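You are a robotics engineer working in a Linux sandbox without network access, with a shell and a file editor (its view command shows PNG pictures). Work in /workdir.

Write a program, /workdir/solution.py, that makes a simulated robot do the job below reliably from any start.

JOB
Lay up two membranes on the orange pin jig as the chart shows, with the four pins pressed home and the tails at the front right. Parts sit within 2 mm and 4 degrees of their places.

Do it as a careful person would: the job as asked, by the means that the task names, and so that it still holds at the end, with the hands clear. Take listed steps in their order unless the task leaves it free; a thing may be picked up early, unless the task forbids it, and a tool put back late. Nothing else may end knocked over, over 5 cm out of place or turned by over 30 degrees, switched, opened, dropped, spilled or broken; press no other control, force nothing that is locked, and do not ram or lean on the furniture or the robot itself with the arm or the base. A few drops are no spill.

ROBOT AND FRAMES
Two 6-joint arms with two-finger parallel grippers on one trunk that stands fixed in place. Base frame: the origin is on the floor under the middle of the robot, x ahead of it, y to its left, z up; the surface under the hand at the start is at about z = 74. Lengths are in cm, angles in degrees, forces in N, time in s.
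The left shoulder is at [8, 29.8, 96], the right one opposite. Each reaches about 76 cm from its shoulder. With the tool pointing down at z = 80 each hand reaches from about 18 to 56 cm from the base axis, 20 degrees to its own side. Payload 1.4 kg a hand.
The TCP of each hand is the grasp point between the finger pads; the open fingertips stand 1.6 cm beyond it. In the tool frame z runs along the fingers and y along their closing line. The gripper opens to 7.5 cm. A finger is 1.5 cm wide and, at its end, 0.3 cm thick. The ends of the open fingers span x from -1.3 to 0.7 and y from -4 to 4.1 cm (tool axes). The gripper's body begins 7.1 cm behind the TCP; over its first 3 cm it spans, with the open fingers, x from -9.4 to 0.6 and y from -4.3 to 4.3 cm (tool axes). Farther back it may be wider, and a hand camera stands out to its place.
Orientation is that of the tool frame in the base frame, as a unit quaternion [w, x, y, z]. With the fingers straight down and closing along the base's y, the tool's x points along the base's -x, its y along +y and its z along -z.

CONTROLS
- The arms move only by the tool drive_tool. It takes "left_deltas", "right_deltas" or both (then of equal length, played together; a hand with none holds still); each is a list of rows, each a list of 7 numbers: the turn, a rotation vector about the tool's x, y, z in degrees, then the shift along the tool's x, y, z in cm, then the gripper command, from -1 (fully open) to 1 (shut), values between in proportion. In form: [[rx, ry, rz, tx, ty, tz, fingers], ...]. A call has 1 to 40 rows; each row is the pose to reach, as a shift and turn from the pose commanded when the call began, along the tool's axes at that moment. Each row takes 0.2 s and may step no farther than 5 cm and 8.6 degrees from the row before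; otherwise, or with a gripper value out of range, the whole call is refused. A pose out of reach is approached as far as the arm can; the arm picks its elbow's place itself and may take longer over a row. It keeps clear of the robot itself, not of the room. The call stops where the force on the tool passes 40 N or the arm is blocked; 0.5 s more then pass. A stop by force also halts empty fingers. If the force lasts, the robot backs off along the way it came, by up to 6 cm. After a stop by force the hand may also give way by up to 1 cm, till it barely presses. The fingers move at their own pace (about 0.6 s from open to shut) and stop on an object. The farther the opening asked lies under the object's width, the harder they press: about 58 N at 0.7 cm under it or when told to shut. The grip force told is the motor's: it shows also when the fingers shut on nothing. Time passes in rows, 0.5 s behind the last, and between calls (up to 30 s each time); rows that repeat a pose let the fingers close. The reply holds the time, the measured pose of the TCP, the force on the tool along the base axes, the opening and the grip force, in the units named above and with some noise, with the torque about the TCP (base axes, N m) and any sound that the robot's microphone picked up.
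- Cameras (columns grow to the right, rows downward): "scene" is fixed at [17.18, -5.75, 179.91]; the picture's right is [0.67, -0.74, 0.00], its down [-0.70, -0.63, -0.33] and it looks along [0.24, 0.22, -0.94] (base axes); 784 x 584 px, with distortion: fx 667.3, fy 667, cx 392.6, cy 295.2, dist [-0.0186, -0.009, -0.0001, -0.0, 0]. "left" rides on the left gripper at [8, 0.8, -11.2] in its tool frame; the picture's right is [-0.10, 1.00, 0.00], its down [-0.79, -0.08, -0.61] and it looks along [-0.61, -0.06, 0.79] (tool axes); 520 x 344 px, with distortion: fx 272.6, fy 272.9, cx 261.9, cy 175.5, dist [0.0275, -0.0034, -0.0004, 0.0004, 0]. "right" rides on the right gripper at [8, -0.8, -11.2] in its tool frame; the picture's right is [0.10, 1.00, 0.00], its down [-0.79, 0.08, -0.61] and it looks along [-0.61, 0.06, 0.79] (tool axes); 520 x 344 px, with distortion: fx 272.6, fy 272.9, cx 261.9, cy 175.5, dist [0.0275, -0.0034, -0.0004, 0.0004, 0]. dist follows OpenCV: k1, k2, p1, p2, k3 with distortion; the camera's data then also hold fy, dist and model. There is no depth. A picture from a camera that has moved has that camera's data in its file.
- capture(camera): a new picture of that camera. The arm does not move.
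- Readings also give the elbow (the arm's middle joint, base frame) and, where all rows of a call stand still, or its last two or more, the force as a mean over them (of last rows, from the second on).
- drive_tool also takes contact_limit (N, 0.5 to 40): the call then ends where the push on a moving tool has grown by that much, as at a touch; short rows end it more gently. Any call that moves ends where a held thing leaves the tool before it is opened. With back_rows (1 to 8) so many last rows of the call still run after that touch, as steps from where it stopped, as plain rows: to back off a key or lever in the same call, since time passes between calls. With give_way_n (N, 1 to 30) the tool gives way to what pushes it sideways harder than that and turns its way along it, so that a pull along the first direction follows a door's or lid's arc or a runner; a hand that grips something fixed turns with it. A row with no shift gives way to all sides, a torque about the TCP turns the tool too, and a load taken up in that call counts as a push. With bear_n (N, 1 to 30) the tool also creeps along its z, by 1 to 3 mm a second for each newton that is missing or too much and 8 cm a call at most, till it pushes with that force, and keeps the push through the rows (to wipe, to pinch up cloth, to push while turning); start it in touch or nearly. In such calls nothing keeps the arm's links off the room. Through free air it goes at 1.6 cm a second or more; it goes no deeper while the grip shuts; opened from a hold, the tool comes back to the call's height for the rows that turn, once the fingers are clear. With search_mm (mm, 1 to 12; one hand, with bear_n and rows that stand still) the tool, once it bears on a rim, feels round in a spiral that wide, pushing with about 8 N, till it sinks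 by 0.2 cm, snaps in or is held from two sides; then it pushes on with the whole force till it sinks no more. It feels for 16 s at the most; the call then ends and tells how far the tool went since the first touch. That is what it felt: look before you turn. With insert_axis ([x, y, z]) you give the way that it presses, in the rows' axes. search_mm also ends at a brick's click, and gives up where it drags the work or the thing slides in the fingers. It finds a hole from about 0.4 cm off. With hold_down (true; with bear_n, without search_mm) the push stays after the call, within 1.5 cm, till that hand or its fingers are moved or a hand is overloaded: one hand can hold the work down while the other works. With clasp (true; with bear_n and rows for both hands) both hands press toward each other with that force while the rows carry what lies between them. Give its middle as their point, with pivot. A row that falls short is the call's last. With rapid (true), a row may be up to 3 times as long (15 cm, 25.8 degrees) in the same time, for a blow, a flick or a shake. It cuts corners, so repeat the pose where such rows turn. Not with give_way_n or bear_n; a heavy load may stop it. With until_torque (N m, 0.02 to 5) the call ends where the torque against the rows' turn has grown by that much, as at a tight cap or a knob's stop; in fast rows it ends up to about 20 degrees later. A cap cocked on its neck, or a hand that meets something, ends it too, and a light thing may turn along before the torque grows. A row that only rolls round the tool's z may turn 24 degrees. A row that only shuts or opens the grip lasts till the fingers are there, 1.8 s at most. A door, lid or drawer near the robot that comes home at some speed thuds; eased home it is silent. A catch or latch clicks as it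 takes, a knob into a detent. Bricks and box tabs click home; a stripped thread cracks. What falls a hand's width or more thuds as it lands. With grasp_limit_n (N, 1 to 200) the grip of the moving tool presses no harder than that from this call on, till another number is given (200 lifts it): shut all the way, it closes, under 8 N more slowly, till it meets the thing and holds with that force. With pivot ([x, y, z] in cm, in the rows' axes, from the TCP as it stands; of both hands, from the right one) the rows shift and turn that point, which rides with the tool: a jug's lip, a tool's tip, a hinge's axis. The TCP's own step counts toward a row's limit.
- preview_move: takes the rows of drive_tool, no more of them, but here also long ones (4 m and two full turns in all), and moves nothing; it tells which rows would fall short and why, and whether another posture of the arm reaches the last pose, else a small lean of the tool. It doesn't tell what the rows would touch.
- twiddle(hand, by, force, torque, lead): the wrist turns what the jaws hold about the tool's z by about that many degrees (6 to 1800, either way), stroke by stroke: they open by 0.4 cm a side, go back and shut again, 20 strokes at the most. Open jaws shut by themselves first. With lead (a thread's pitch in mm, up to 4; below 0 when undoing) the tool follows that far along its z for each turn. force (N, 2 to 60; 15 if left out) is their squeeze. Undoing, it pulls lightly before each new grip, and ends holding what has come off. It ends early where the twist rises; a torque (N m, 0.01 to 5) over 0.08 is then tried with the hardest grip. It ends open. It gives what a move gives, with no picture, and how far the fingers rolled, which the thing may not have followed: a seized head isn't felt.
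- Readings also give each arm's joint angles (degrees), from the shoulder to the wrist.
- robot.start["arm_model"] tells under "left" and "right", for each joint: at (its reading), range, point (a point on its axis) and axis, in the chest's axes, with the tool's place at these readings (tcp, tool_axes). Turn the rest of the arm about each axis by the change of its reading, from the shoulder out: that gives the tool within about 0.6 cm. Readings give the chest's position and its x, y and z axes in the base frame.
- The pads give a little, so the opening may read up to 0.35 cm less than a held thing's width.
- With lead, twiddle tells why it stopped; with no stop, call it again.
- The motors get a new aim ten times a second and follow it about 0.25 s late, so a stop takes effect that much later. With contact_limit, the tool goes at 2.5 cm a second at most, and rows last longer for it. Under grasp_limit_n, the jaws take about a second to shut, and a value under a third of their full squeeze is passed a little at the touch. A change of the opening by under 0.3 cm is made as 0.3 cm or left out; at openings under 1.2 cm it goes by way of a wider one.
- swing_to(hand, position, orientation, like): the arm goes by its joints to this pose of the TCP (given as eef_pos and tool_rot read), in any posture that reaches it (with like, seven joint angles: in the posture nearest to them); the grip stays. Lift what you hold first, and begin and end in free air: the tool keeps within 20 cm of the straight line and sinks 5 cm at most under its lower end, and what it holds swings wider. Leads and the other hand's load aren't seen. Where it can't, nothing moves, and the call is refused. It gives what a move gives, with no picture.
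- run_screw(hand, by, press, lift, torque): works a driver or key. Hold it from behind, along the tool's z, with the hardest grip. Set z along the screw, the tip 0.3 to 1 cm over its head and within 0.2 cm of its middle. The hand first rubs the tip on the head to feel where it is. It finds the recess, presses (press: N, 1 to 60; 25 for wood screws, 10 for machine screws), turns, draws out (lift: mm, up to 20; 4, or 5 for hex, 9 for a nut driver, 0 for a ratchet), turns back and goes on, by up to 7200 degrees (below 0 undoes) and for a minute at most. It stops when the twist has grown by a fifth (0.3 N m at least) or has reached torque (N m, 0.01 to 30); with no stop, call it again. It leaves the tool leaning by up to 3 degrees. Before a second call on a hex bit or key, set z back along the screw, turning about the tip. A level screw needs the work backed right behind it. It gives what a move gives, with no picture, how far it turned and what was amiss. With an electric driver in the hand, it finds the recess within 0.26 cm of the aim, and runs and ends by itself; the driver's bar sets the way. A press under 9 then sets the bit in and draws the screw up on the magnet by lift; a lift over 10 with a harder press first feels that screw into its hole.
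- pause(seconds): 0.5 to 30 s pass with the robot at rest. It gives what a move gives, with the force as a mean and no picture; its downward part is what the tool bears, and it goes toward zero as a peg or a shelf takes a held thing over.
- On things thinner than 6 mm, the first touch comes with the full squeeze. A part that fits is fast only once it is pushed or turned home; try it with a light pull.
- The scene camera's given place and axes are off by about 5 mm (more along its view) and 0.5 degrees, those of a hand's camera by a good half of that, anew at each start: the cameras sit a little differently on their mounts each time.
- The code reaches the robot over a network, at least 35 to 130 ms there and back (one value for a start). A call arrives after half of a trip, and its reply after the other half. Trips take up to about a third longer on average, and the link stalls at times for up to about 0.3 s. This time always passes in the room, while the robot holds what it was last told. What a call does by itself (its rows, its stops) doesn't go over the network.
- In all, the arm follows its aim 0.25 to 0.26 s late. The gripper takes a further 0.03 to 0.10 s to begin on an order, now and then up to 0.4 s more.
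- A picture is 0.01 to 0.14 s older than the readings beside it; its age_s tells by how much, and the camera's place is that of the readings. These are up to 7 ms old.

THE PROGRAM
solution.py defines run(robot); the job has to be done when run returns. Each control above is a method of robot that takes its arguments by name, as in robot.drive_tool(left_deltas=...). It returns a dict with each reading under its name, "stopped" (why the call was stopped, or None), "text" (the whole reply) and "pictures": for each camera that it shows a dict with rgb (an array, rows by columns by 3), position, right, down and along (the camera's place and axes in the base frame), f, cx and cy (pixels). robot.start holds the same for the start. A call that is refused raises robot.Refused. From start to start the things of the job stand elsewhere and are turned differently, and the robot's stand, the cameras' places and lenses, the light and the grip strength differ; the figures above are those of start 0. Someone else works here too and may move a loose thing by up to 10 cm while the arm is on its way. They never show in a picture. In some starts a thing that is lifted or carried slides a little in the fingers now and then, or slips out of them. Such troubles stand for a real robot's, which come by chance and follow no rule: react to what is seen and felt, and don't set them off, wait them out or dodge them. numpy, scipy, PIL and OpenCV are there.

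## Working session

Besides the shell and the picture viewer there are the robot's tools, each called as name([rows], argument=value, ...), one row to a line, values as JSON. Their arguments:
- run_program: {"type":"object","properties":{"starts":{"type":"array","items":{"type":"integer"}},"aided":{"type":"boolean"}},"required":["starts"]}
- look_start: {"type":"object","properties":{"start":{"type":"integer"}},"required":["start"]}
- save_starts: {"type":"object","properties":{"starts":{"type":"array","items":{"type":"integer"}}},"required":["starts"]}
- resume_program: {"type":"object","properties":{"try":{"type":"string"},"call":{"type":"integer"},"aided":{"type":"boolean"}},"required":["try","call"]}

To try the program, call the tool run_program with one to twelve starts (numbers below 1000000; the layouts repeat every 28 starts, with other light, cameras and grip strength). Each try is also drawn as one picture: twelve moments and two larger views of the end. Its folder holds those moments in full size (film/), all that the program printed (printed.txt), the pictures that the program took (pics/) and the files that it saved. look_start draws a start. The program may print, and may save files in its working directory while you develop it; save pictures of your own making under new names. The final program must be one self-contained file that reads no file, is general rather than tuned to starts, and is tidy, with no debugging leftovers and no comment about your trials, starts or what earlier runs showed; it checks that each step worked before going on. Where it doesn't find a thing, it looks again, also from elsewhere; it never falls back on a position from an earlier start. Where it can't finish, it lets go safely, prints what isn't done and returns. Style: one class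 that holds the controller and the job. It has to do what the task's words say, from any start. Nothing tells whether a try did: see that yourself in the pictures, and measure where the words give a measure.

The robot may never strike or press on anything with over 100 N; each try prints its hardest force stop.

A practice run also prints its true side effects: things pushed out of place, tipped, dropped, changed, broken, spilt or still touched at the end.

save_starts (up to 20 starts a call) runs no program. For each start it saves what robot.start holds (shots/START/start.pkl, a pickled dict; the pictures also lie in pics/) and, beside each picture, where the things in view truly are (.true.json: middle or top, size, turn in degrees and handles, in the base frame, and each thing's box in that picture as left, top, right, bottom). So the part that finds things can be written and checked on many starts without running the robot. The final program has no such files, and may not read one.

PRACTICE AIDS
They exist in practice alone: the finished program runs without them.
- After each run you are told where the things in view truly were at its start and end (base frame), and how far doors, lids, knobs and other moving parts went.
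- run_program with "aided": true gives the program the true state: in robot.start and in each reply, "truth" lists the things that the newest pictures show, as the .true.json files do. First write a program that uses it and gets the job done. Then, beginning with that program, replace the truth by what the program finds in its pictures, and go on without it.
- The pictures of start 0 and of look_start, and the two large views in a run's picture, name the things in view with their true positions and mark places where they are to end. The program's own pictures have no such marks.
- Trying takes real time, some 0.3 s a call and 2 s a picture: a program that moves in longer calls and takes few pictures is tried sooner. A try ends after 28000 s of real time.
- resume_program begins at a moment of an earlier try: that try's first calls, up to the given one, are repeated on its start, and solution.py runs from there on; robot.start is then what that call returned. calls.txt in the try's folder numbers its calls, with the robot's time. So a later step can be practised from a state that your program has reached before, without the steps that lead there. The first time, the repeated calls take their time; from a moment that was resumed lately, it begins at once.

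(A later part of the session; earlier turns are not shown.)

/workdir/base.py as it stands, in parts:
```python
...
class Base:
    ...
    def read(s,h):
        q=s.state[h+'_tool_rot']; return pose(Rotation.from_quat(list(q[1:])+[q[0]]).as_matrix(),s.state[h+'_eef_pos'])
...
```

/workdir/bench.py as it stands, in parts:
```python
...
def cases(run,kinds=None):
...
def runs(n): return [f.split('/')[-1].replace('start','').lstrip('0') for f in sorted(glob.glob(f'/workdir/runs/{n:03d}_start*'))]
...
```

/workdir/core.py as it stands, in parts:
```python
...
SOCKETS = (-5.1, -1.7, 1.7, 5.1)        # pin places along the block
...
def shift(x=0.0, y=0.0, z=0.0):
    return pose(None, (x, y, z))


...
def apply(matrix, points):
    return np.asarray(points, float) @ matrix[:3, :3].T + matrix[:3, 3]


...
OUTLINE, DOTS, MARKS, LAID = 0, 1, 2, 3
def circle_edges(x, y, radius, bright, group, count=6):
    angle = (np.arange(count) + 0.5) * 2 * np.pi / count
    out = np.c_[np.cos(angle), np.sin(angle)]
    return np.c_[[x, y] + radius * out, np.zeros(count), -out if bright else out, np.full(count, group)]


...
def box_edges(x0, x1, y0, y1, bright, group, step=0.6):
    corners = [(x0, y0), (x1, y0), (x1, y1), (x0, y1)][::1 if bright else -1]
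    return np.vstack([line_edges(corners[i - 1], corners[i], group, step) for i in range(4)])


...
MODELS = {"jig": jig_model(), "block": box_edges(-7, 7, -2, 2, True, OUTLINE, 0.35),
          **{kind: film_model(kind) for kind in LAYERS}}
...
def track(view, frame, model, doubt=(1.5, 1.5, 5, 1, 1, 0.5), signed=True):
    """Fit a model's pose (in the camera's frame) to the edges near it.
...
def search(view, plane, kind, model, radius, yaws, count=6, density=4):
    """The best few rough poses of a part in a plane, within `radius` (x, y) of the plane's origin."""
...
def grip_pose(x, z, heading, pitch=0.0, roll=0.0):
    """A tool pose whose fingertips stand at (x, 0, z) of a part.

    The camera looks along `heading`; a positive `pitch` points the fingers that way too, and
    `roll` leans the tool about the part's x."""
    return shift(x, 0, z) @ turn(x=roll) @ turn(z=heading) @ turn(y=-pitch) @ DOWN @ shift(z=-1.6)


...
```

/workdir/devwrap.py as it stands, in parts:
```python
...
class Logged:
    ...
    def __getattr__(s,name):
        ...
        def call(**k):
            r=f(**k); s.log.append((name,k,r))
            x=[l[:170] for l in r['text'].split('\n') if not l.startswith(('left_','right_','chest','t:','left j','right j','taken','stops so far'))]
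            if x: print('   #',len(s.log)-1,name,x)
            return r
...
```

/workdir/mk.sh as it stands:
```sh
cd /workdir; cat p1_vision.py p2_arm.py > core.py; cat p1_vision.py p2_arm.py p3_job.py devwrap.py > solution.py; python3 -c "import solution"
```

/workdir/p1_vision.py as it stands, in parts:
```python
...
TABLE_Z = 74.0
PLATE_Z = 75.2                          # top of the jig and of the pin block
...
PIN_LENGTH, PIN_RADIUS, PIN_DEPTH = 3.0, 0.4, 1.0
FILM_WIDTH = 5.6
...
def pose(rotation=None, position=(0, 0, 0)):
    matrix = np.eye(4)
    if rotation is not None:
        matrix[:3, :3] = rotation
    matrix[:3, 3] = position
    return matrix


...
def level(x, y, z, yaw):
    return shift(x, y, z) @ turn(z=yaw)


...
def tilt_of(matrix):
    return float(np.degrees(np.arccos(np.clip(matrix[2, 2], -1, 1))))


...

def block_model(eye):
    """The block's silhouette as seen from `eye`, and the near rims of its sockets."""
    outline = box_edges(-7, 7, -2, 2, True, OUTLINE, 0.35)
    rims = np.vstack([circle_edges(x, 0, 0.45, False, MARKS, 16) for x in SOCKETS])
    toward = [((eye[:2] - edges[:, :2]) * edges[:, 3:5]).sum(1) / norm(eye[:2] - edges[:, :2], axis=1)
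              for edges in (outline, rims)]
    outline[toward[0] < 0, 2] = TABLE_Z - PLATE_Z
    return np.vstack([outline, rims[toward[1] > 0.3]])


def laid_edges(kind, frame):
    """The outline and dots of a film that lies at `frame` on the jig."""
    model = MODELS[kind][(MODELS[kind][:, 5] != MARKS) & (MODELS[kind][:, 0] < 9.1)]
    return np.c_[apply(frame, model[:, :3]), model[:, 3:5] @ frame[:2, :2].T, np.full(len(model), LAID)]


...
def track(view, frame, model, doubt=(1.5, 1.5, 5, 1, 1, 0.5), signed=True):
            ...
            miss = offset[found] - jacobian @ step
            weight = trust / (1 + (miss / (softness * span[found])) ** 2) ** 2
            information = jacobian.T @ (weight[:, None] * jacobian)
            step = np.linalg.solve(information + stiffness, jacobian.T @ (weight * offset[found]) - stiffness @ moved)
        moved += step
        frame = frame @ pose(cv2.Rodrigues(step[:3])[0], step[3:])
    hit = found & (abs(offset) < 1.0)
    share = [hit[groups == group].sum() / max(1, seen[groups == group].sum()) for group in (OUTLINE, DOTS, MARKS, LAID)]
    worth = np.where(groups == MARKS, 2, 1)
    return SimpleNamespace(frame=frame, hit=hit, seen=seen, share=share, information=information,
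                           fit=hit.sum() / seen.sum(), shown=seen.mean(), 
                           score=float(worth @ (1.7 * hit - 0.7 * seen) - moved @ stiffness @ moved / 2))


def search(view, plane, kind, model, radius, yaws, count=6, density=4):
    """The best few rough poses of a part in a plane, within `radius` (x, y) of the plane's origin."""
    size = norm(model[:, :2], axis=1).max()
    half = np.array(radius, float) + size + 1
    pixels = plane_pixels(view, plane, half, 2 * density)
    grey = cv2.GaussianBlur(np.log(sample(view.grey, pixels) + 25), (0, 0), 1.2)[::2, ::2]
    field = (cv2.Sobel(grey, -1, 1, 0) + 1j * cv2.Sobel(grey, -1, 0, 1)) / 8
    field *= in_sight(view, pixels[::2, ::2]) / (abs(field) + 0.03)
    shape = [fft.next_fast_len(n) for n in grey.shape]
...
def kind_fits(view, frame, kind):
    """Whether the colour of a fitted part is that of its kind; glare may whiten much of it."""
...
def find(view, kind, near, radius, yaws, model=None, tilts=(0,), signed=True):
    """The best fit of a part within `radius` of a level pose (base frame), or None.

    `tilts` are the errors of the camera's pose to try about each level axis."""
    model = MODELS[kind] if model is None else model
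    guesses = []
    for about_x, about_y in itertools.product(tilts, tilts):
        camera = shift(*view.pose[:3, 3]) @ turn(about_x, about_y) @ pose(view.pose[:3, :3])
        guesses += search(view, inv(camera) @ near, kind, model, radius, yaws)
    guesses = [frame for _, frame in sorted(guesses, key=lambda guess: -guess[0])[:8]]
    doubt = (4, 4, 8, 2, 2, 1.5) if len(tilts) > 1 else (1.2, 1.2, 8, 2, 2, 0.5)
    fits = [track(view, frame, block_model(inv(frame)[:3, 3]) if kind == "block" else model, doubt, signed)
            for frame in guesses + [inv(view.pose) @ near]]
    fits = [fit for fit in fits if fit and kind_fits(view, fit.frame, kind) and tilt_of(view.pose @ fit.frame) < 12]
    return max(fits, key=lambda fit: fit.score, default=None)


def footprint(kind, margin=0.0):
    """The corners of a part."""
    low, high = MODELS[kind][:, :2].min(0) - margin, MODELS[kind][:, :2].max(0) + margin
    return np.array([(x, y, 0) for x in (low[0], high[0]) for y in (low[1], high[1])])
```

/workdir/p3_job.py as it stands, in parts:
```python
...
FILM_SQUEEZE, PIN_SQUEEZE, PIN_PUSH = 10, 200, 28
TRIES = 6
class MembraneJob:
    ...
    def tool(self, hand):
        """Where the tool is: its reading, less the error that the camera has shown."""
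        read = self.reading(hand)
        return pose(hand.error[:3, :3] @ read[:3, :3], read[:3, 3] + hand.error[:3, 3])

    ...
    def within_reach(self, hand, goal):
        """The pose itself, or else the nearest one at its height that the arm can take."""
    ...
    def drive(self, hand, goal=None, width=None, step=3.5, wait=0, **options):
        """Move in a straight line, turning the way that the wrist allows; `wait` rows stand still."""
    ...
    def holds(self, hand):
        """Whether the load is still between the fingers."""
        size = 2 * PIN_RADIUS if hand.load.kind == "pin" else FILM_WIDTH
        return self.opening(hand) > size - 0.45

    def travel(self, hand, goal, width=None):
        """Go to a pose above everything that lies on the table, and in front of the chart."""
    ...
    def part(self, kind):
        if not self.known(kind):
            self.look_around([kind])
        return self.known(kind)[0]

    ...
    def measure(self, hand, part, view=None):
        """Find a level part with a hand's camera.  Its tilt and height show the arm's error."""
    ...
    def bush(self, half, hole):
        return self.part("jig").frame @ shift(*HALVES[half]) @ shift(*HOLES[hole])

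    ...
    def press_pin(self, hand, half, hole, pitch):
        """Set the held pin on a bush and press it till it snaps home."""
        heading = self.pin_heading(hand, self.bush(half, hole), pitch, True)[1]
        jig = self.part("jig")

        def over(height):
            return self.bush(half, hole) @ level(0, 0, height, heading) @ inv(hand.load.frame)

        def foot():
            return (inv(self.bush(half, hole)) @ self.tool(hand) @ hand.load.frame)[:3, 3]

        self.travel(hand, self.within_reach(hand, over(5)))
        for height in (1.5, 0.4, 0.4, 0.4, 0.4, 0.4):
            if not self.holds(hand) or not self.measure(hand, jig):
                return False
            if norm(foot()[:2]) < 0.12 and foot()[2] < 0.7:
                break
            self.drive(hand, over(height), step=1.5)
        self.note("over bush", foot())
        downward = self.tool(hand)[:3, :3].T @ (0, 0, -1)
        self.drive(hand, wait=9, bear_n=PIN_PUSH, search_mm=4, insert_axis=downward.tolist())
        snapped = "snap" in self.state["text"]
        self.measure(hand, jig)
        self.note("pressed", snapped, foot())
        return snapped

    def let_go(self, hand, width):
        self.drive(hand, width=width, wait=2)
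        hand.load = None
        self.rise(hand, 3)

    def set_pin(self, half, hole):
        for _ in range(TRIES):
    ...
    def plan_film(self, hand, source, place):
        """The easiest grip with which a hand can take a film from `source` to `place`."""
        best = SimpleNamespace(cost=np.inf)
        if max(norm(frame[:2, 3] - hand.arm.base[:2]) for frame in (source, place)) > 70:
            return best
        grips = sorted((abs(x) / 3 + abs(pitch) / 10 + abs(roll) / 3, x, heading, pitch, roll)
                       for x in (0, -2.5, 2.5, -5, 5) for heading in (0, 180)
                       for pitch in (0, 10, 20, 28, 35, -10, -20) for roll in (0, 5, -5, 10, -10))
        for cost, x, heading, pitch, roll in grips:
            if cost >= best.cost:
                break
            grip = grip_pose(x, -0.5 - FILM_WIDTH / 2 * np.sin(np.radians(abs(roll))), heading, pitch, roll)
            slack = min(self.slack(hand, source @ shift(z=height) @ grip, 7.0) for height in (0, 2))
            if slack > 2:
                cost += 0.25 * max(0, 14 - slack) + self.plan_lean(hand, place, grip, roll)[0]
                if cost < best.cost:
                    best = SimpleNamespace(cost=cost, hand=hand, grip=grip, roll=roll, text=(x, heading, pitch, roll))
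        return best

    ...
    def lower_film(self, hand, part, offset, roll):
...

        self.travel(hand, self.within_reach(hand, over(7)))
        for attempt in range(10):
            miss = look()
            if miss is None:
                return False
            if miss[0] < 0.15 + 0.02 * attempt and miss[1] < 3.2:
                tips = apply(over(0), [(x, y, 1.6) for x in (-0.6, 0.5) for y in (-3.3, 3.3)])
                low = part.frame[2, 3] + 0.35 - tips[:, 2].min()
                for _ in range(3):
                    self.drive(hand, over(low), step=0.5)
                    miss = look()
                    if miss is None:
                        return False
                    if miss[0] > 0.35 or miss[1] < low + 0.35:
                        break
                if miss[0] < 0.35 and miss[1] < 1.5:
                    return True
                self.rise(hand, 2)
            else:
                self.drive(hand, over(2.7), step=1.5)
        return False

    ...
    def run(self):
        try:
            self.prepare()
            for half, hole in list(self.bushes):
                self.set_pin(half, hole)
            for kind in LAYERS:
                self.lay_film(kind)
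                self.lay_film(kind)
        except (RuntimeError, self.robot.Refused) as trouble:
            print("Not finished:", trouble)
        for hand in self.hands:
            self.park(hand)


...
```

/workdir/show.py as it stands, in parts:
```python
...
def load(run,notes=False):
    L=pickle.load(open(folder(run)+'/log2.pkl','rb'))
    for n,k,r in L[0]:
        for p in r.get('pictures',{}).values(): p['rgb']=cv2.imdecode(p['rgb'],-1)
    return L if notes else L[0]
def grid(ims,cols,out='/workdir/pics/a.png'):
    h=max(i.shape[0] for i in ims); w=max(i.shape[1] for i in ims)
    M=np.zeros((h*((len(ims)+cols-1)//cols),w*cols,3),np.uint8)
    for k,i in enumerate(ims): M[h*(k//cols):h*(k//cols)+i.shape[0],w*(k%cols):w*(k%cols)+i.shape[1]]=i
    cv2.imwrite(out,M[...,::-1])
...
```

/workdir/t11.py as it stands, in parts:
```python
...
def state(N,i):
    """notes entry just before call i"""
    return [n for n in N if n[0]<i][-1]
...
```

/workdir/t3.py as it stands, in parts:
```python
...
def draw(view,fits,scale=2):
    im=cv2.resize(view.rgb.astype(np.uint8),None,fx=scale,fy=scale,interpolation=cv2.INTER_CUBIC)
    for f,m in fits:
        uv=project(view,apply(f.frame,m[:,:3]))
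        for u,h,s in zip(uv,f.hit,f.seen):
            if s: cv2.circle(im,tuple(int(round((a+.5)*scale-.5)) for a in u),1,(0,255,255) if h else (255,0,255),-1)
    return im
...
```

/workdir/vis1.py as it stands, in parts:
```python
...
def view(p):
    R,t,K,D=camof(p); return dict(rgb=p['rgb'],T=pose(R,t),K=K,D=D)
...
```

```bash
cd /workdir; cat > t12.py <<'E'
from bench import *
import core
def variants(eye):
    outline = box_edges(-7, 7, -2, 2, True, OUTLINE, 0.35)
    rims = np.vstack([circle_edges(x, 0, 0.45, False, MARKS, 16) for x in SOCKETS])
    toward = [((eye[:2] - e[:, :2]) * e[:, 3:5]).sum(1) / norm(eye[:2] - e[:, :2], axis=1) for e in (outline, rims)]
    low=outline.copy(); low[toward[0]<0,2]=-1.2; r=rims[toward[1]>.3]
    return [np.vstack([outline,r]),np.vstack([low,r]),np.vstack([outline,low[toward[0]<0],r])]
R=[]
for run in runs(19)+runs(17):
    for c in cases(run,['block']):
        g=search(c.view,inv(c.view.pose)@c.near,'block',MODELS['block'],(12,12),np.arange(-44,45,4.))[0][1]
        out=[]
        for m in variants(inv(g)[:3,3]):
            best=None
            for s in (1,.96,1.04):
                f=g.copy(); tcp=apply(c.view.tool,(0,0,3)); f[:3,3]+=(s-1)*tcp
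                t=track(c.view,f,m,(1.2,1.2,8,2,2,.5))
                if t and (best is None or t.score>best.score): best=t
            out.append(best)
        # where the fingertips are in the block frame
        P=[(inv(t.frame)@c.view.tool@shift(z=1.6))[:3,3] for t in out]
        R.append([t.fit for t in out]+[t.share[2] for t in out])
        if c.i%3==0 or run=='19_6': print(run,c.i,np.array(R[-1]),P[0]-P[1],P[2]-P[1])
R=np.array(R); print(np.percentile(R,[0,5,25,50],axis=0))
E
python3 t12.py
```

```text
19_0 12 [0.93 0.94 0.96 0.69 0.69 0.73] [-0.01  0.02 -0.05] [0.01 0.02 0.01]
19_0 18 [0.89 0.9  0.93 0.76 0.76 0.76] [ 0.05  0.09 -0.1 ] [ 0.02 -0.02  0.05]
19_0 39 [0.98 0.97 0.98 0.92 0.88 0.88] [-0.01  0.09 -0.02] [0.01 0.09 0.02]
19_0 45 [0.94 0.94 0.95 0.9  0.9  0.86] [0.01 0.02 0.01] [ 0.02 -0.05  0.08]
19_0 66 [0.98 0.98 0.99 0.92 0.92 0.92] [ 0.    0.05 -0.  ] [-0.01  0.05  0.  ]
19_0 87 [1.   0.99 1.   1.   0.96 1.  ] [ 0.01  0.06 -0.04] [-0.    0.03  0.  ]
19_1 18 [0.9  0.88 0.88 0.88 0.84 0.92] [ 0.    0.19 -0.11] [-0.02 -0.05  0.04]
19_1 42 [0.9  0.85 0.89 0.84 0.64 0.8 ] [ 0.    0.16 -0.07] [ 0.   -0.02  0.04]
19_1 66 [0.97 0.96 0.97 0.96 0.92 0.92] [-0.01  0.03 -0.01] [0.01 0.   0.02]
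19_3 15 [0.94 0.89 0.95 0.73 0.5  0.73] [ 0.24 -0.08 -0.07] [ 0.26 -0.06 -0.01]
19_3 21 [0.98 0.96 0.98 0.87 0.8  0.87] [-0.02  0.01 -0.02] [-0.01  0.01 -0.01]
19_3 45 [1. 1. 1. 1. 1. 1.] [-0.   -0.01 -0.  ] [ 0.   -0.01 -0.  ]
19_3 51 [1. 1. 1. 1. 1. 1.] [-0.    0.02 -0.02] [ 0.  0. -0.]
19_4 30 [0.82 0.82 0.84 0.5  0.5  0.5 ] [-0.   -0.   -0.01] [-0.  0. -0.]
19_4 51 [0.95 0.95 0.95 0.78 0.78 0.78] [0. 0. 0.] [0. 0. 0.]
19_4 57 [0.86 0.86 0.86 0.25 0.25 0.25] [0. 0. 0.] [0. 0. 0.]
19_4 78 [0.59 0.53 0.61 0.   0.   0.  ] [-0.17 -0.32 -0.56] [ 0.27 -0.18  0.52]
19_4 99 [1. 1. 1. 1. 1. 1.] [-0.   -0.04 -0.01] [ 0.   -0.02 -0.01]
19_5 12 [0.96 0.96 0.97 0.83 0.83 0.83] [-0.01  0.03  0.04] [-0.    0.07  0.01]
19_5 18 [0.92 0.93 0.95 0.5  0.5  0.5 ] [ 0.   -0.01 -0.01] [ 0.01 -0.   -0.  ]
19_5 42 [0.98 0.98 0.98 0.88 0.88 0.88] [0.01 0.01 0.02] [-0.    0.02  0.  ]
19_5 63 [0.99 0.99 0.99 0.93 0.93 0.93] [ 0.   -0.05  0.02] [ 0.01 -0.04  0.01]
19_5 69 [1. 1. 1. 1. 1. 1.] [-0.01 -0.02 -0.01] [ 0.   -0.01  0.01]
19_5 90 [0.87 0.91 0.77 0.33 0.   0.5 ] [-1.08 -0.38 -0.68] [-0.54 -0.26 -0.11]
19_6 27 [0.97 0.96 0.96 0.88 0.88 0.88] [-0.01  0.04 -0.04] [-0.02  0.01 -0.01]
19_6 29 [0.97 0.97 0.98 0.91 0.91 0.91] [0.01 0.01 0.  ] [ 0.01  0.01 -0.01]
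19_6 31 [0.92 0.92 0.95 0.42 0.46 0.46] [ 0.01 -0.02 -0.03] [ 0.01 -0.01  0.  ]
19_6 33 [0.96 0.96 0.97 0.89 0.84 0.84] [-0.   -0.04 -0.06] [ 0.01 -0.01 -0.  ]
19_6 50 [0.96 0.96 0.97 0.79 0.79 0.79] [-0.   -0.   -0.02] [-0.01 -0.03  0.01]
19_6 52 [0.97 0.97 0.98 0.83 0.83 0.83] [-0.01  0.01 -0.  ] [-0.    0.01  0.  ]
19_6 54 [0.91 0.91 0.94 0.58 0.58 0.58] [ 0.   -0.01 -0.02] [-0. -0. -0.]
19_6 56 [1. 1. 1. 1. 1. 1.] [ 0.   -0.01 -0.02] [-0. -0.  0.]
19_6 73 [0.97 0.78 0.93 0.83 0.5  0.83] [-0.15 -0.21 -0.86] [-0.13 -0.24 -0.85]
19_6 75 [1. 1. 1. 1. 1. 1.] [ 0.   -0.01  0.  ] [ 0.   -0.01  0.  ]
19_6 78 [0.96 0.97 0.97 0.88 0.88 0.88] [-0.    0.02  0.  ] [-0.    0.01  0.  ]
19_6 80 [0.97 0.86 0.69 0.92 0.62 0.92] [-0.01 -0.41 -0.73] [-0.2  -0.53 -0.39]
19_6 82 [0.99 0.81 0.7  0.94 0.5  0.5 ] [-0.34 -0.38 -0.78] [-0.06 -0.52 -0.15]
19_6 84 [0.88 0.88 0.91 0.63 0.63 0.63] [ 0. -0.  0.] [ 0. -0.  0.]
19_6 86 [0.91 0.9  0.93 0.67 0.67 0.67] [0.01 0.   0.01] [-0. -0. -0.]
19_6 88 [0.89 0.89 0.92 0.63 0.63 0.63] [-0.01 -0.02 -0.02] [ 0. -0. -0.]
19_6 91 [0.97 0.73 0.86 0.85 0.38 0.85] [-0.25 -0.32 -0.93] [-0.25 -0.3  -0.95]
19_6 93 [0.98 0.99 0.99 0.92 0.96 0.96] [-0.01  0.03 -0.03] [-0.03  0.    0.  ]
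19_6 95 [0.97 0.95 0.98 0.83 0.83 0.83] [-0.   -0.01  0.07] [-0.    0.03  0.01]
19_7 15 [0.98 0.98 0.99 0.92 0.92 0.92] [ 0.01 -0.02  0.01] [ 0.   -0.01  0.  ]
19_7 21 [0.89 0.89 0.92 0.76 0.76 0.72] [ 0.    0.06 -0.07] [-0.01 -0.02  0.04]
19_7 42 [0.94 0.96 0.96 0.88 0.92 0.83] [-0.01  0.08 -0.02] [0.02 0.04 0.04]
19_9 21 [1. 1. 1. 1. 1. 1.] [ 0.02  0.05 -0.02] [ 0.    0.04 -0.01]
19_9 27 [0.96 0.96 0.97 0.96 0.91 0.96] [ 0.03 -0.05 -0.03] [ 0.01 -0.01  0.  ]
17_8 12 [0.99 0.99 0.99 0.96 0.96 0.92] [ 0.02 -0.01 -0.02] [ 0.   -0.01  0.  ]
17_8 18 [0.96 0.96 0.97 1.   1.   1.  ] [ 0.02 -0.04 -0.03] [ 0.   -0.01  0.  ]
17_8 36 [0.99 1.   0.99 1.   1.   1.  ] [0.01 0.04 0.01] [0.   0.06 0.  ]
17_8 42 [0.98 0.98 0.99 1.   1.   1.  ] [ 0.03 -0.04 -0.05] [ 0. -0.  0.]
17_8 63 [0.94 1.   0.99 0.75 1.   1.  ] [ 0.16 -0.09 -0.13] [-0.   -0.    0.01]
17_8 84 [1. 1. 1. 1. 1. 1.] [-0.02 -0.03  0.06] [0. 0. 0.]
17_8 90 [0.97 0.97 0.98 1.   1.   1.  ] [-0.02  0.02  0.05] [-0. -0.  0.]
17_8 93 [0.99 0.99 0.99 1.   1.   1.  ] [-0. -0.  0.] [ 0.   -0.01 -0.  ]
[[0.5  0.49 0.47 0.   0.   0.  ]
 [0.83 0.74 0.69 0.29 0.28 0.33]
 [0.93 0.91 0.93 0.8  0.76 0.8 ]
 [0.97 0.96 0.97 0.89 0.88 0.9 ]]
```

```bash
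cd /workdir; python3 - <<'E'
s=open('p1_vision.py').read()
old=s[s.index("def block_model(eye):"):s.index("def laid_edges")]
new='''def block_models(eye):
    """The block as seen from `eye`: by its top edges, by its silhouette, and by both."""
    top = MODELS["block"]
    rims = np.vstack([circle_edges(x, 0, 0.45, False, MARKS, 16) for x in SOCKETS])
    toward = [((eye[:2] - edges[:, :2]) * edges[:, 3:5]).sum(1) / norm(eye[:2] - edges[:, :2], axis=1)
              for edges in (top, rims)]
    facing, rims = toward[0] < 0, rims[toward[1] > 0.3]
    foot = top[facing] + (0, 0, TABLE_Z - PLATE_Z, 0, 0, 0)
    return np.vstack([top, rims]), np.vstack([top[~facing], foot, rims]), np.vstack([top, foot, rims])


'''
s=s.replace(old,new)
old=s[s.index("    worth = np.where(groups == MARKS, 2, 1)"):s.index("def search(")]
new='''    worth = np.where(groups == MARKS, 2, 1)
    return SimpleNamespace(frame=frame, hit=hit, seen=seen, share=share, fit=hit.sum() / seen.sum(), shown=seen.mean(),
                           score=float(worth @ (2.3 * hit - 1.3 * seen)))


'''
s=s.replace(old,new)
old=s[s.index("    doubt = (4, 4, 8, 2, 2, 1.5) if len(tilts)"):s.index("def footprint(")]
new='''    lean, height = (4, 1.5) if len(tilts) > 1 else (1.5, 0.6)
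    doubt, fits = (lean, lean, 8, 2, 2, height), []
    for frame in guesses + [inv(view.pose) @ near]:
        *first, last = block_models(inv(frame)[:3, 3]) if kind == "block" else (model, model)
        for rough in filter(None, (track(view, frame, edges, doubt, signed) for edges in first)):
            fit = track(view, rough.frame, last, doubt, signed) if rough.fit > 0.4 else None
            if fit and kind_fits(view, fit.frame, kind):
                moved = inv(near) @ view.pose @ fit.frame
                fit.score -= (tilt_of(moved) / lean) ** 2 + (moved[2, 3] / height) ** 2 + 4 * min(norm(moved[:2, 3]), 3)
                fits += [fit] if tilt_of(moved) < 12 else []
    return max(fits, key=lambda fit: fit.score, default=None)


'''
s=s.replace(old,new)
open('p1_vision.py','w').write(s)
E
sh mk.sh; python3 bench.py 17,19 block 0.88;  python3 bench.py 19 jig 0.85; python3 bench.py 19 green,white,clear 0.85
```

```text
19_4 30 block fit 0.84 n 75 [0.97 0.   0.5  0.  ] [ 0.06 -0.07  0.06] tilt 0.5 old 0.82
19_6 50 block fit 0.88 n 109 [0.93 0.   0.58 0.  ] [-0.39 -0.28 -0.59] tilt 10.2 old 0.96
19_6 78 block fit 0.97 n 150 [0.99 0.   0.88 0.  ] [3.92 0.47 0.85] tilt 1.0 old 0.69
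19_6 80 block fit 0.88 n 77 [0.87 0.   0.92 0.  ] [-0.32  0.17  0.34] tilt 6.0 old 0.86
19_6 93 block fit 0.99 n 156 [1.   0.   0.96 0.  ] [3.83 0.41 0.86] tilt 0.6 old 0.99
19_7 13 block fit 0.93 n 166 [0.93 0.   0.92 0.  ] [ 3.43 -0.58 -0.14] tilt 0.8 old 0.95
19_9 19 block fit 0.94 n 168 [0.95 0.   0.88 0.  ] [-2.99  0.82 -0.31] tilt 0.3 old 0.91
126 [0.84 0.9  0.94 0.97] 0.22s
19_0 7 jig fit 1.00 n 445 [1.   1.   0.99 0.  ] [ 2.38 -1.03 -2.13] tilt 5.4 old 1.00
19_0 158 jig fit 0.84 n 201 [0.94 0.   0.85 0.81] [-0.25 -0.    0.09] tilt 0.3 old 0.84
19_0 162 jig fit 0.84 n 196 [0.94 0.   0.85 0.81] [-0.   -0.03  0.05] tilt 0.0 old 0.84
19_0 164 jig fit 0.81 n 202 [0.92 0.   0.69 0.8 ] [-0.01  0.    0.09] tilt 0.1 old 0.81
19_0 168 jig fit 0.81 n 180 [0.89 0.   0.72 0.81] [ 0.16  0.06 -0.07] tilt 0.4 old 0.81
19_0 170 jig fit 0.81 n 192 [0.85 0.   0.83 0.79] [0.   0.08 0.01] tilt 0.1 old 0.81
19_0 176 jig fit 0.83 n 194 [0.88 0.   0.82 0.82] [ 0.06  0.03 -0.02] tilt 0.1 old 0.84
19_0 178 jig fit 0.83 n 198 [0.92 0.   0.68 0.83] [0.03 0.03 0.01] tilt 0.0 old 0.83
19_3 10 jig fit 1.00 n 423 [1. 1. 1. 0.] [-2.77  0.57  0.38] tilt 4.1 old 1.00
19_3 13 jig fit 1.00 n 413 [1. 1. 1. 0.] [1.34 2.51 0.02] tilt 5.6 old 1.00
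19_4 21 jig fit 0.98 n 420 [0.95 0.99 1.   0.  ] [-2.67 -0.59  1.01] tilt 3.9 old 0.98
19_4 159 jig fit 0.82 n 178 [0.84 0.   0.17 0.86] [-0.09  0.    0.06] tilt 0.2 old 0.82
19_4 208 jig fit 0.81 n 153 [1.   0.   0.46 0.8 ] [ 0.11 -0.07 -0.01] tilt 0.0 old 0.82
19_4 259 jig fit 0.85 n 171 [1.   0.   0.93 0.79] [ 0.04 -0.04 -0.01] tilt 0.1 old 0.84
19_6 22 jig fit 0.97 n 401 [1.   0.96 0.97 0.  ] [-1.6   2.58  3.  ] tilt 6.1 old 0.98
19_6 25 jig fit 1.00 n 415 [1. 1. 1. 0.] [1.77 1.88 0.55] tilt 1.3 old 1.00
19_7 8 jig fit 1.00 n 435 [1. 1. 1. 0.] [ 4.34 -3.03 -2.11] tilt 6.6 old 1.00
19_9 14 jig fit 1.00 n 424 [1.   1.   0.99 0.  ] [-4.49  1.63  0.04] tilt 1.7 old 1.00
185 [0.81 0.85 0.97 0.99] 0.32s
19_4 244 clear fit 0.83 n 177 [1.   0.71 1.   0.  ] [0.07 0.   0.04] tilt 0.1 old 0.83
38 [0.83 0.93 1.   1.  ] 0.23s
```

```bash
cd /workdir; cat > t12.py <<'E'
from bench import *
ims=[]
for c in cases('19_6',['block']):
    if c.i not in (50,80): continue
    v=c.view
    G=[g for _,g in search(v,inv(v.pose)@c.near,'block',MODELS['block'],(12,12),np.arange(-44,45,4.))][:2]+[inv(v.pose)@c.near]
    for g in G:
        a,b,l=block_models(inv(g)[:3,3])
        for m in (a,b):
            r=track(v,g,m,(1.5,1.5,8,2,2,.6)); f=track(v,r.frame,l,(1.5,1.5,8,2,2,.6))
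            print(c.i,[('%.2f %d %d'%(x.fit,x.hit.sum(),x.score),(inv(c.near)@v.pose@x.frame)[:3,3],round(tilt_of(v.pose@x.frame),1)) for x in (r,f)])
            if g is G[0]: ims.append(draw(v,[(f,l)],3)[:450,500:1200])
grid(ims,2)
E
python3 t12.py
```

```text
50 [('0.96 89 93', array([-0.12, -0.05,  0.19]), 0.9), ('0.87 108 85', array([-0.39, -0.28, -0.59]), 10.2)]
50 [('0.96 88 92', array([-0.12, -0.06,  0.18]), 0.9), ('0.88 109 90', array([-0.39, -0.28, -0.59]), 10.2)]
50 [('0.64 67 -13', array([-2.02, -0.06,  0.25]), 0.9), ('0.73 103 21', array([-2.09, -0.3 , -0.59]), 10.5)]
50 [('0.67 70 9', array([-2.42, -0.07,  0.24]), 0.9), ('0.71 101 15', array([-2.19, -0.3 , -0.6 ]), 10.5)]
50 [('0.96 89 93', array([-0.11, -0.05,  0.19]), 0.9), ('0.87 108 85', array([-0.39, -0.28, -0.59]), 10.2)]
50 [('0.96 88 92', array([-0.12, -0.06,  0.18]), 0.9), ('0.87 108 85', array([-0.39, -0.28, -0.6 ]), 10.2)]
80 [('0.99 69 78', array([-0.11,  0.39,  1.07]), 3.6), ('0.91 80 80', array([-0.32,  0.26,  0.53]), 8.4)]
80 [('0.86 60 48', array([-0.38,  0.  ,  0.1 ]), 0.9), ('0.88 77 73', array([-0.32,  0.17,  0.34]), 6.0)]
80 [('0.54 51 -26', array([-4.29,  0.36,  0.87]), 2.1), ('0.60 75 -6', array([-4.42,  0.21,  0.27]), 8.7)]
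80 [('0.55 56 -28', array([-4.86, -0.01, -0.04]), 2.1), ('0.57 77 -25', array([-5.05,  0.19,  0.2 ]), 9.0)]
80 [('0.99 69 78', array([-0.11,  0.39,  1.06]), 3.6), ('0.90 80 76', array([-0.32,  0.27,  0.56]), 8.6)]
80 [('0.86 60 48', array([-0.38,  0.  ,  0.1 ]), 1.0), ('0.88 77 73', array([-0.32,  0.17,  0.35]), 6.1)]
```

View /workdir/pics/a.png

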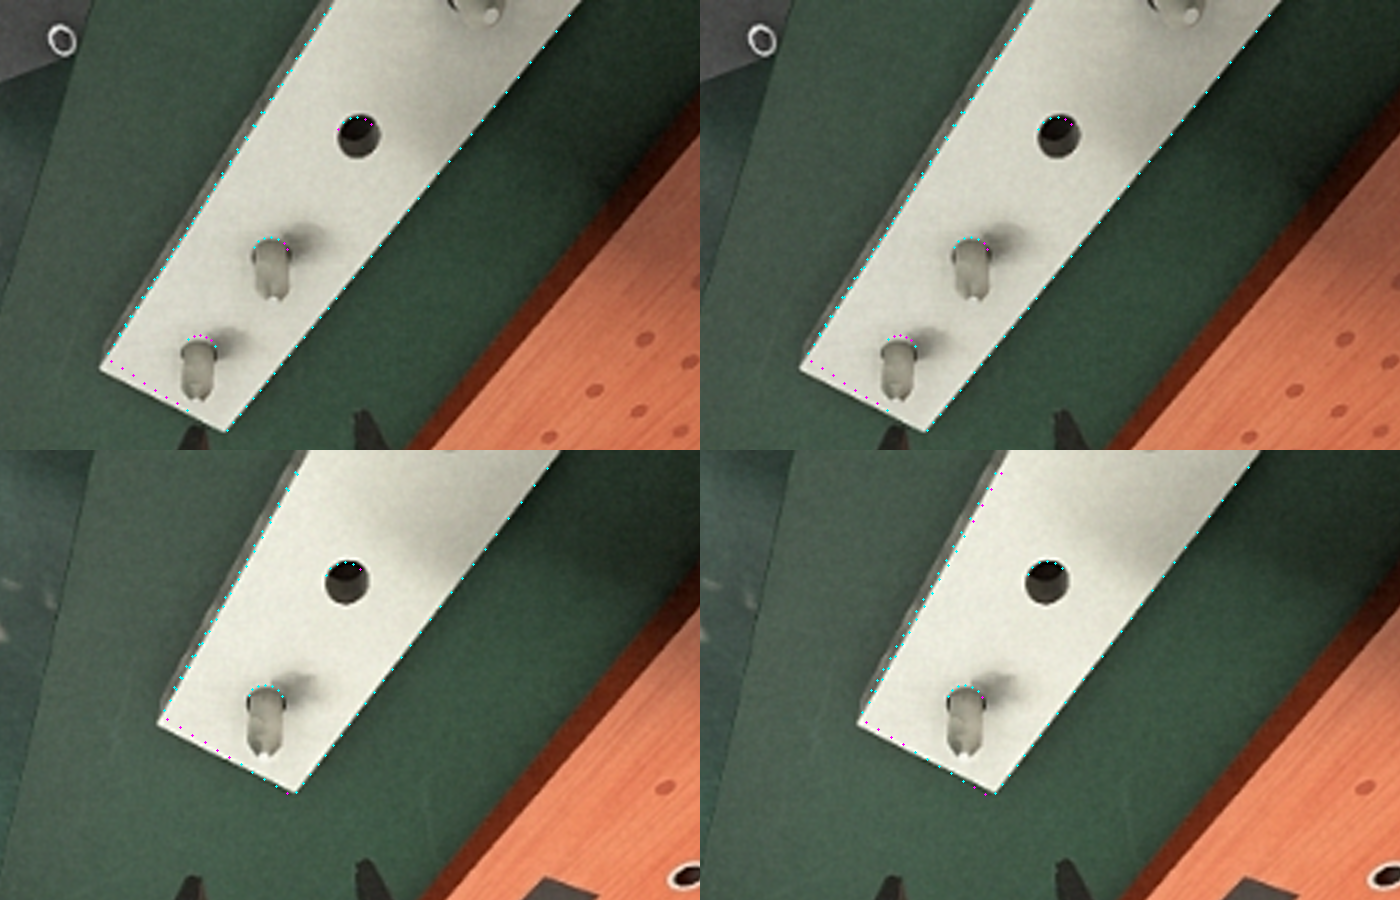

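```bash
cd /workdir; python3 - <<'E'
s=open('p1_vision.py').read()
s=s.replace("by its top edges, by its silhouette, and by both.","by its top edges, and by its silhouette.")
s=s.replace("    return np.vstack([top, rims]), np.vstack([top[~facing], foot, rims]), np.vstack([top, foot, rims])","    return np.vstack([top, rims]), np.vstack([top[~facing], foot, rims])")
old=s[s.index("        *first, last = block_models"):s.index("            if fit and kind_fits(view, fit.frame, kind):\n                moved")]
new='''        for edges in block_models(inv(frame)[:3, 3]) if kind == "block" else [model]:
            fit = track(view, frame, edges, doubt, signed)
            fit = track(view, fit.frame, edges, doubt, signed) if fit and fit.fit > 0.4 else None
'''
s=s.replace(old,new)
open('p1_vision.py','w').write(s)
E
sh mk.sh; python3 bench.py 17,19 block 0.9
```

```text
19_0 16 block fit 0.90 n 104 [0.93 0.   0.76 0.  ] [-0.11  0.11 -0.08] tilt 0.3 old 0.90
19_0 18 block fit 0.89 n 100 [0.93 0.   0.76 0.  ] [-0.04 -0.06  0.05] tilt 0.3 old 0.88
19_4 30 block fit 0.82 n 64 [0.96 0.   0.5  0.  ] [ 0.07 -0.07  0.06] tilt 0.4 old 0.82
19_4 55 block fit 0.89 n 58 [1.   0.   0.61 0.  ] [-0.01 -0.02 -0.11] tilt 0.6 old 0.89
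19_6 78 block fit 0.94 n 106 [0.99 0.   0.76 0.  ] [4.05 0.54 1.06] tilt 2.7 old 0.69
19_6 84 block fit 0.89 n 67 [0.96 0.   0.68 0.  ] [0.31 0.5  1.07] tilt 3.6 old 0.80
19_6 93 block fit 0.99 n 113 [1.   0.   0.96 0.  ] [3.84 0.43 0.92] tilt 1.2 old 0.99
19_7 13 block fit 0.98 n 125 [1.   0.   0.92 0.  ] [ 3.41 -0.61 -0.09] tilt 0.7 old 0.95
19_7 21 block fit 0.89 n 99 [0.93 0.   0.76 0.  ] [-0.05  0.03  0.  ] tilt 0.1 old 0.89
19_9 19 block fit 0.98 n 125 [1.   0.   0.88 0.  ] [-2.96  0.84 -0.25] tilt 0.7 old 0.91
126 [0.82 0.9  0.95 0.98] 0.20s
```

```bash
cd /workdir; python3 - <<'E'
s=open('p3_job.py').read()
old=s[s.index("        self.travel(hand, self.within_reach(hand, over(5)))"):s.index("    def let_go(")]
new='''        self.travel(hand, self.within_reach(hand, over(5)))
        for attempt in range(TRIES):
            for height in (1.2, 0.3, 0.25, 0.25, 0.25, 0.25, 0.25):
                if not self.holds(hand) or not self.measure(hand, jig):
                    return False
                if (norm(foot()[:2] - lead) < 0.1 and foot()[2] < 0.5) or (attempt and foot()[2] < -0.25):
                    break
                self.drive(hand, over(height), step=1.5)
            self.note("over bush", foot())
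            aimed = foot()[:2]
            downward = self.tool(hand)[:3, :3].T @ (0, 0, -1)
            self.drive(hand, wait=9, bear_n=PIN_PUSH, search_mm=min(4 + 3 * attempt, 10), insert_axis=downward.tolist())
            snapped = "snap" in self.state["text"]
            self.measure(hand, jig)
            self.note("pressed", snapped, foot())
            if snapped or foot()[2] < 0.15 - PIN_DEPTH:
                return True
            lead = np.clip(0.5 * (aimed - foot()[:2]), -0.15, 0.15)
        return False

'''
s=s.replace(old,new)
s=s.replace('''        jig = self.part("jig")

        def over(height):
            return self.bush(half, hole) @ level(0, 0, height, heading) @ inv(hand.load.frame)
''','''        jig, lead = self.part("jig"), np.zeros(2)

        def over(height):
            return self.bush(half, hole) @ level(*lead, height, heading) @ inv(hand.load.frame)
''')
s=s.replace("low = part.frame[2, 3] + 0.35 - tips[:, 2].min()","low = part.frame[2, 3] + 0.2 - tips[:, 2].min()")
s=s.replace("if miss[0] < 0.35 and miss[1] < 1.5:","if miss[0] < 0.3 and miss[1] < max(1.5, low + 0.35):")
s=s.replace("grip = grip_pose(x, -0.5 - FILM_WIDTH / 2 * np.sin(np.radians(abs(roll))), heading, pitch, roll)",
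"depth = 0.5 + np.sin(np.radians(np.abs([roll, pitch]))) @ (FILM_WIDTH / 2, -0.3)\n            grip = grip_pose(x, -depth, heading, pitch, roll)")
s=s.replace("abs(pitch) / 10 + abs(roll) / 3, x","abs(pitch) / 10 + abs(roll) / 2, x")
s=s.replace('''            print("Not finished:", trouble)
''','''            print("Not finished:", trouble)
            return
''')
open('p3_job.py','w').write(s)
s=open('devwrap.py').read()
s=s.replace("'stops so far'","'stops so far','head pan'")
open('devwrap.py','w').write(s)
E
sh mk.sh
```

```text
(no output)
```

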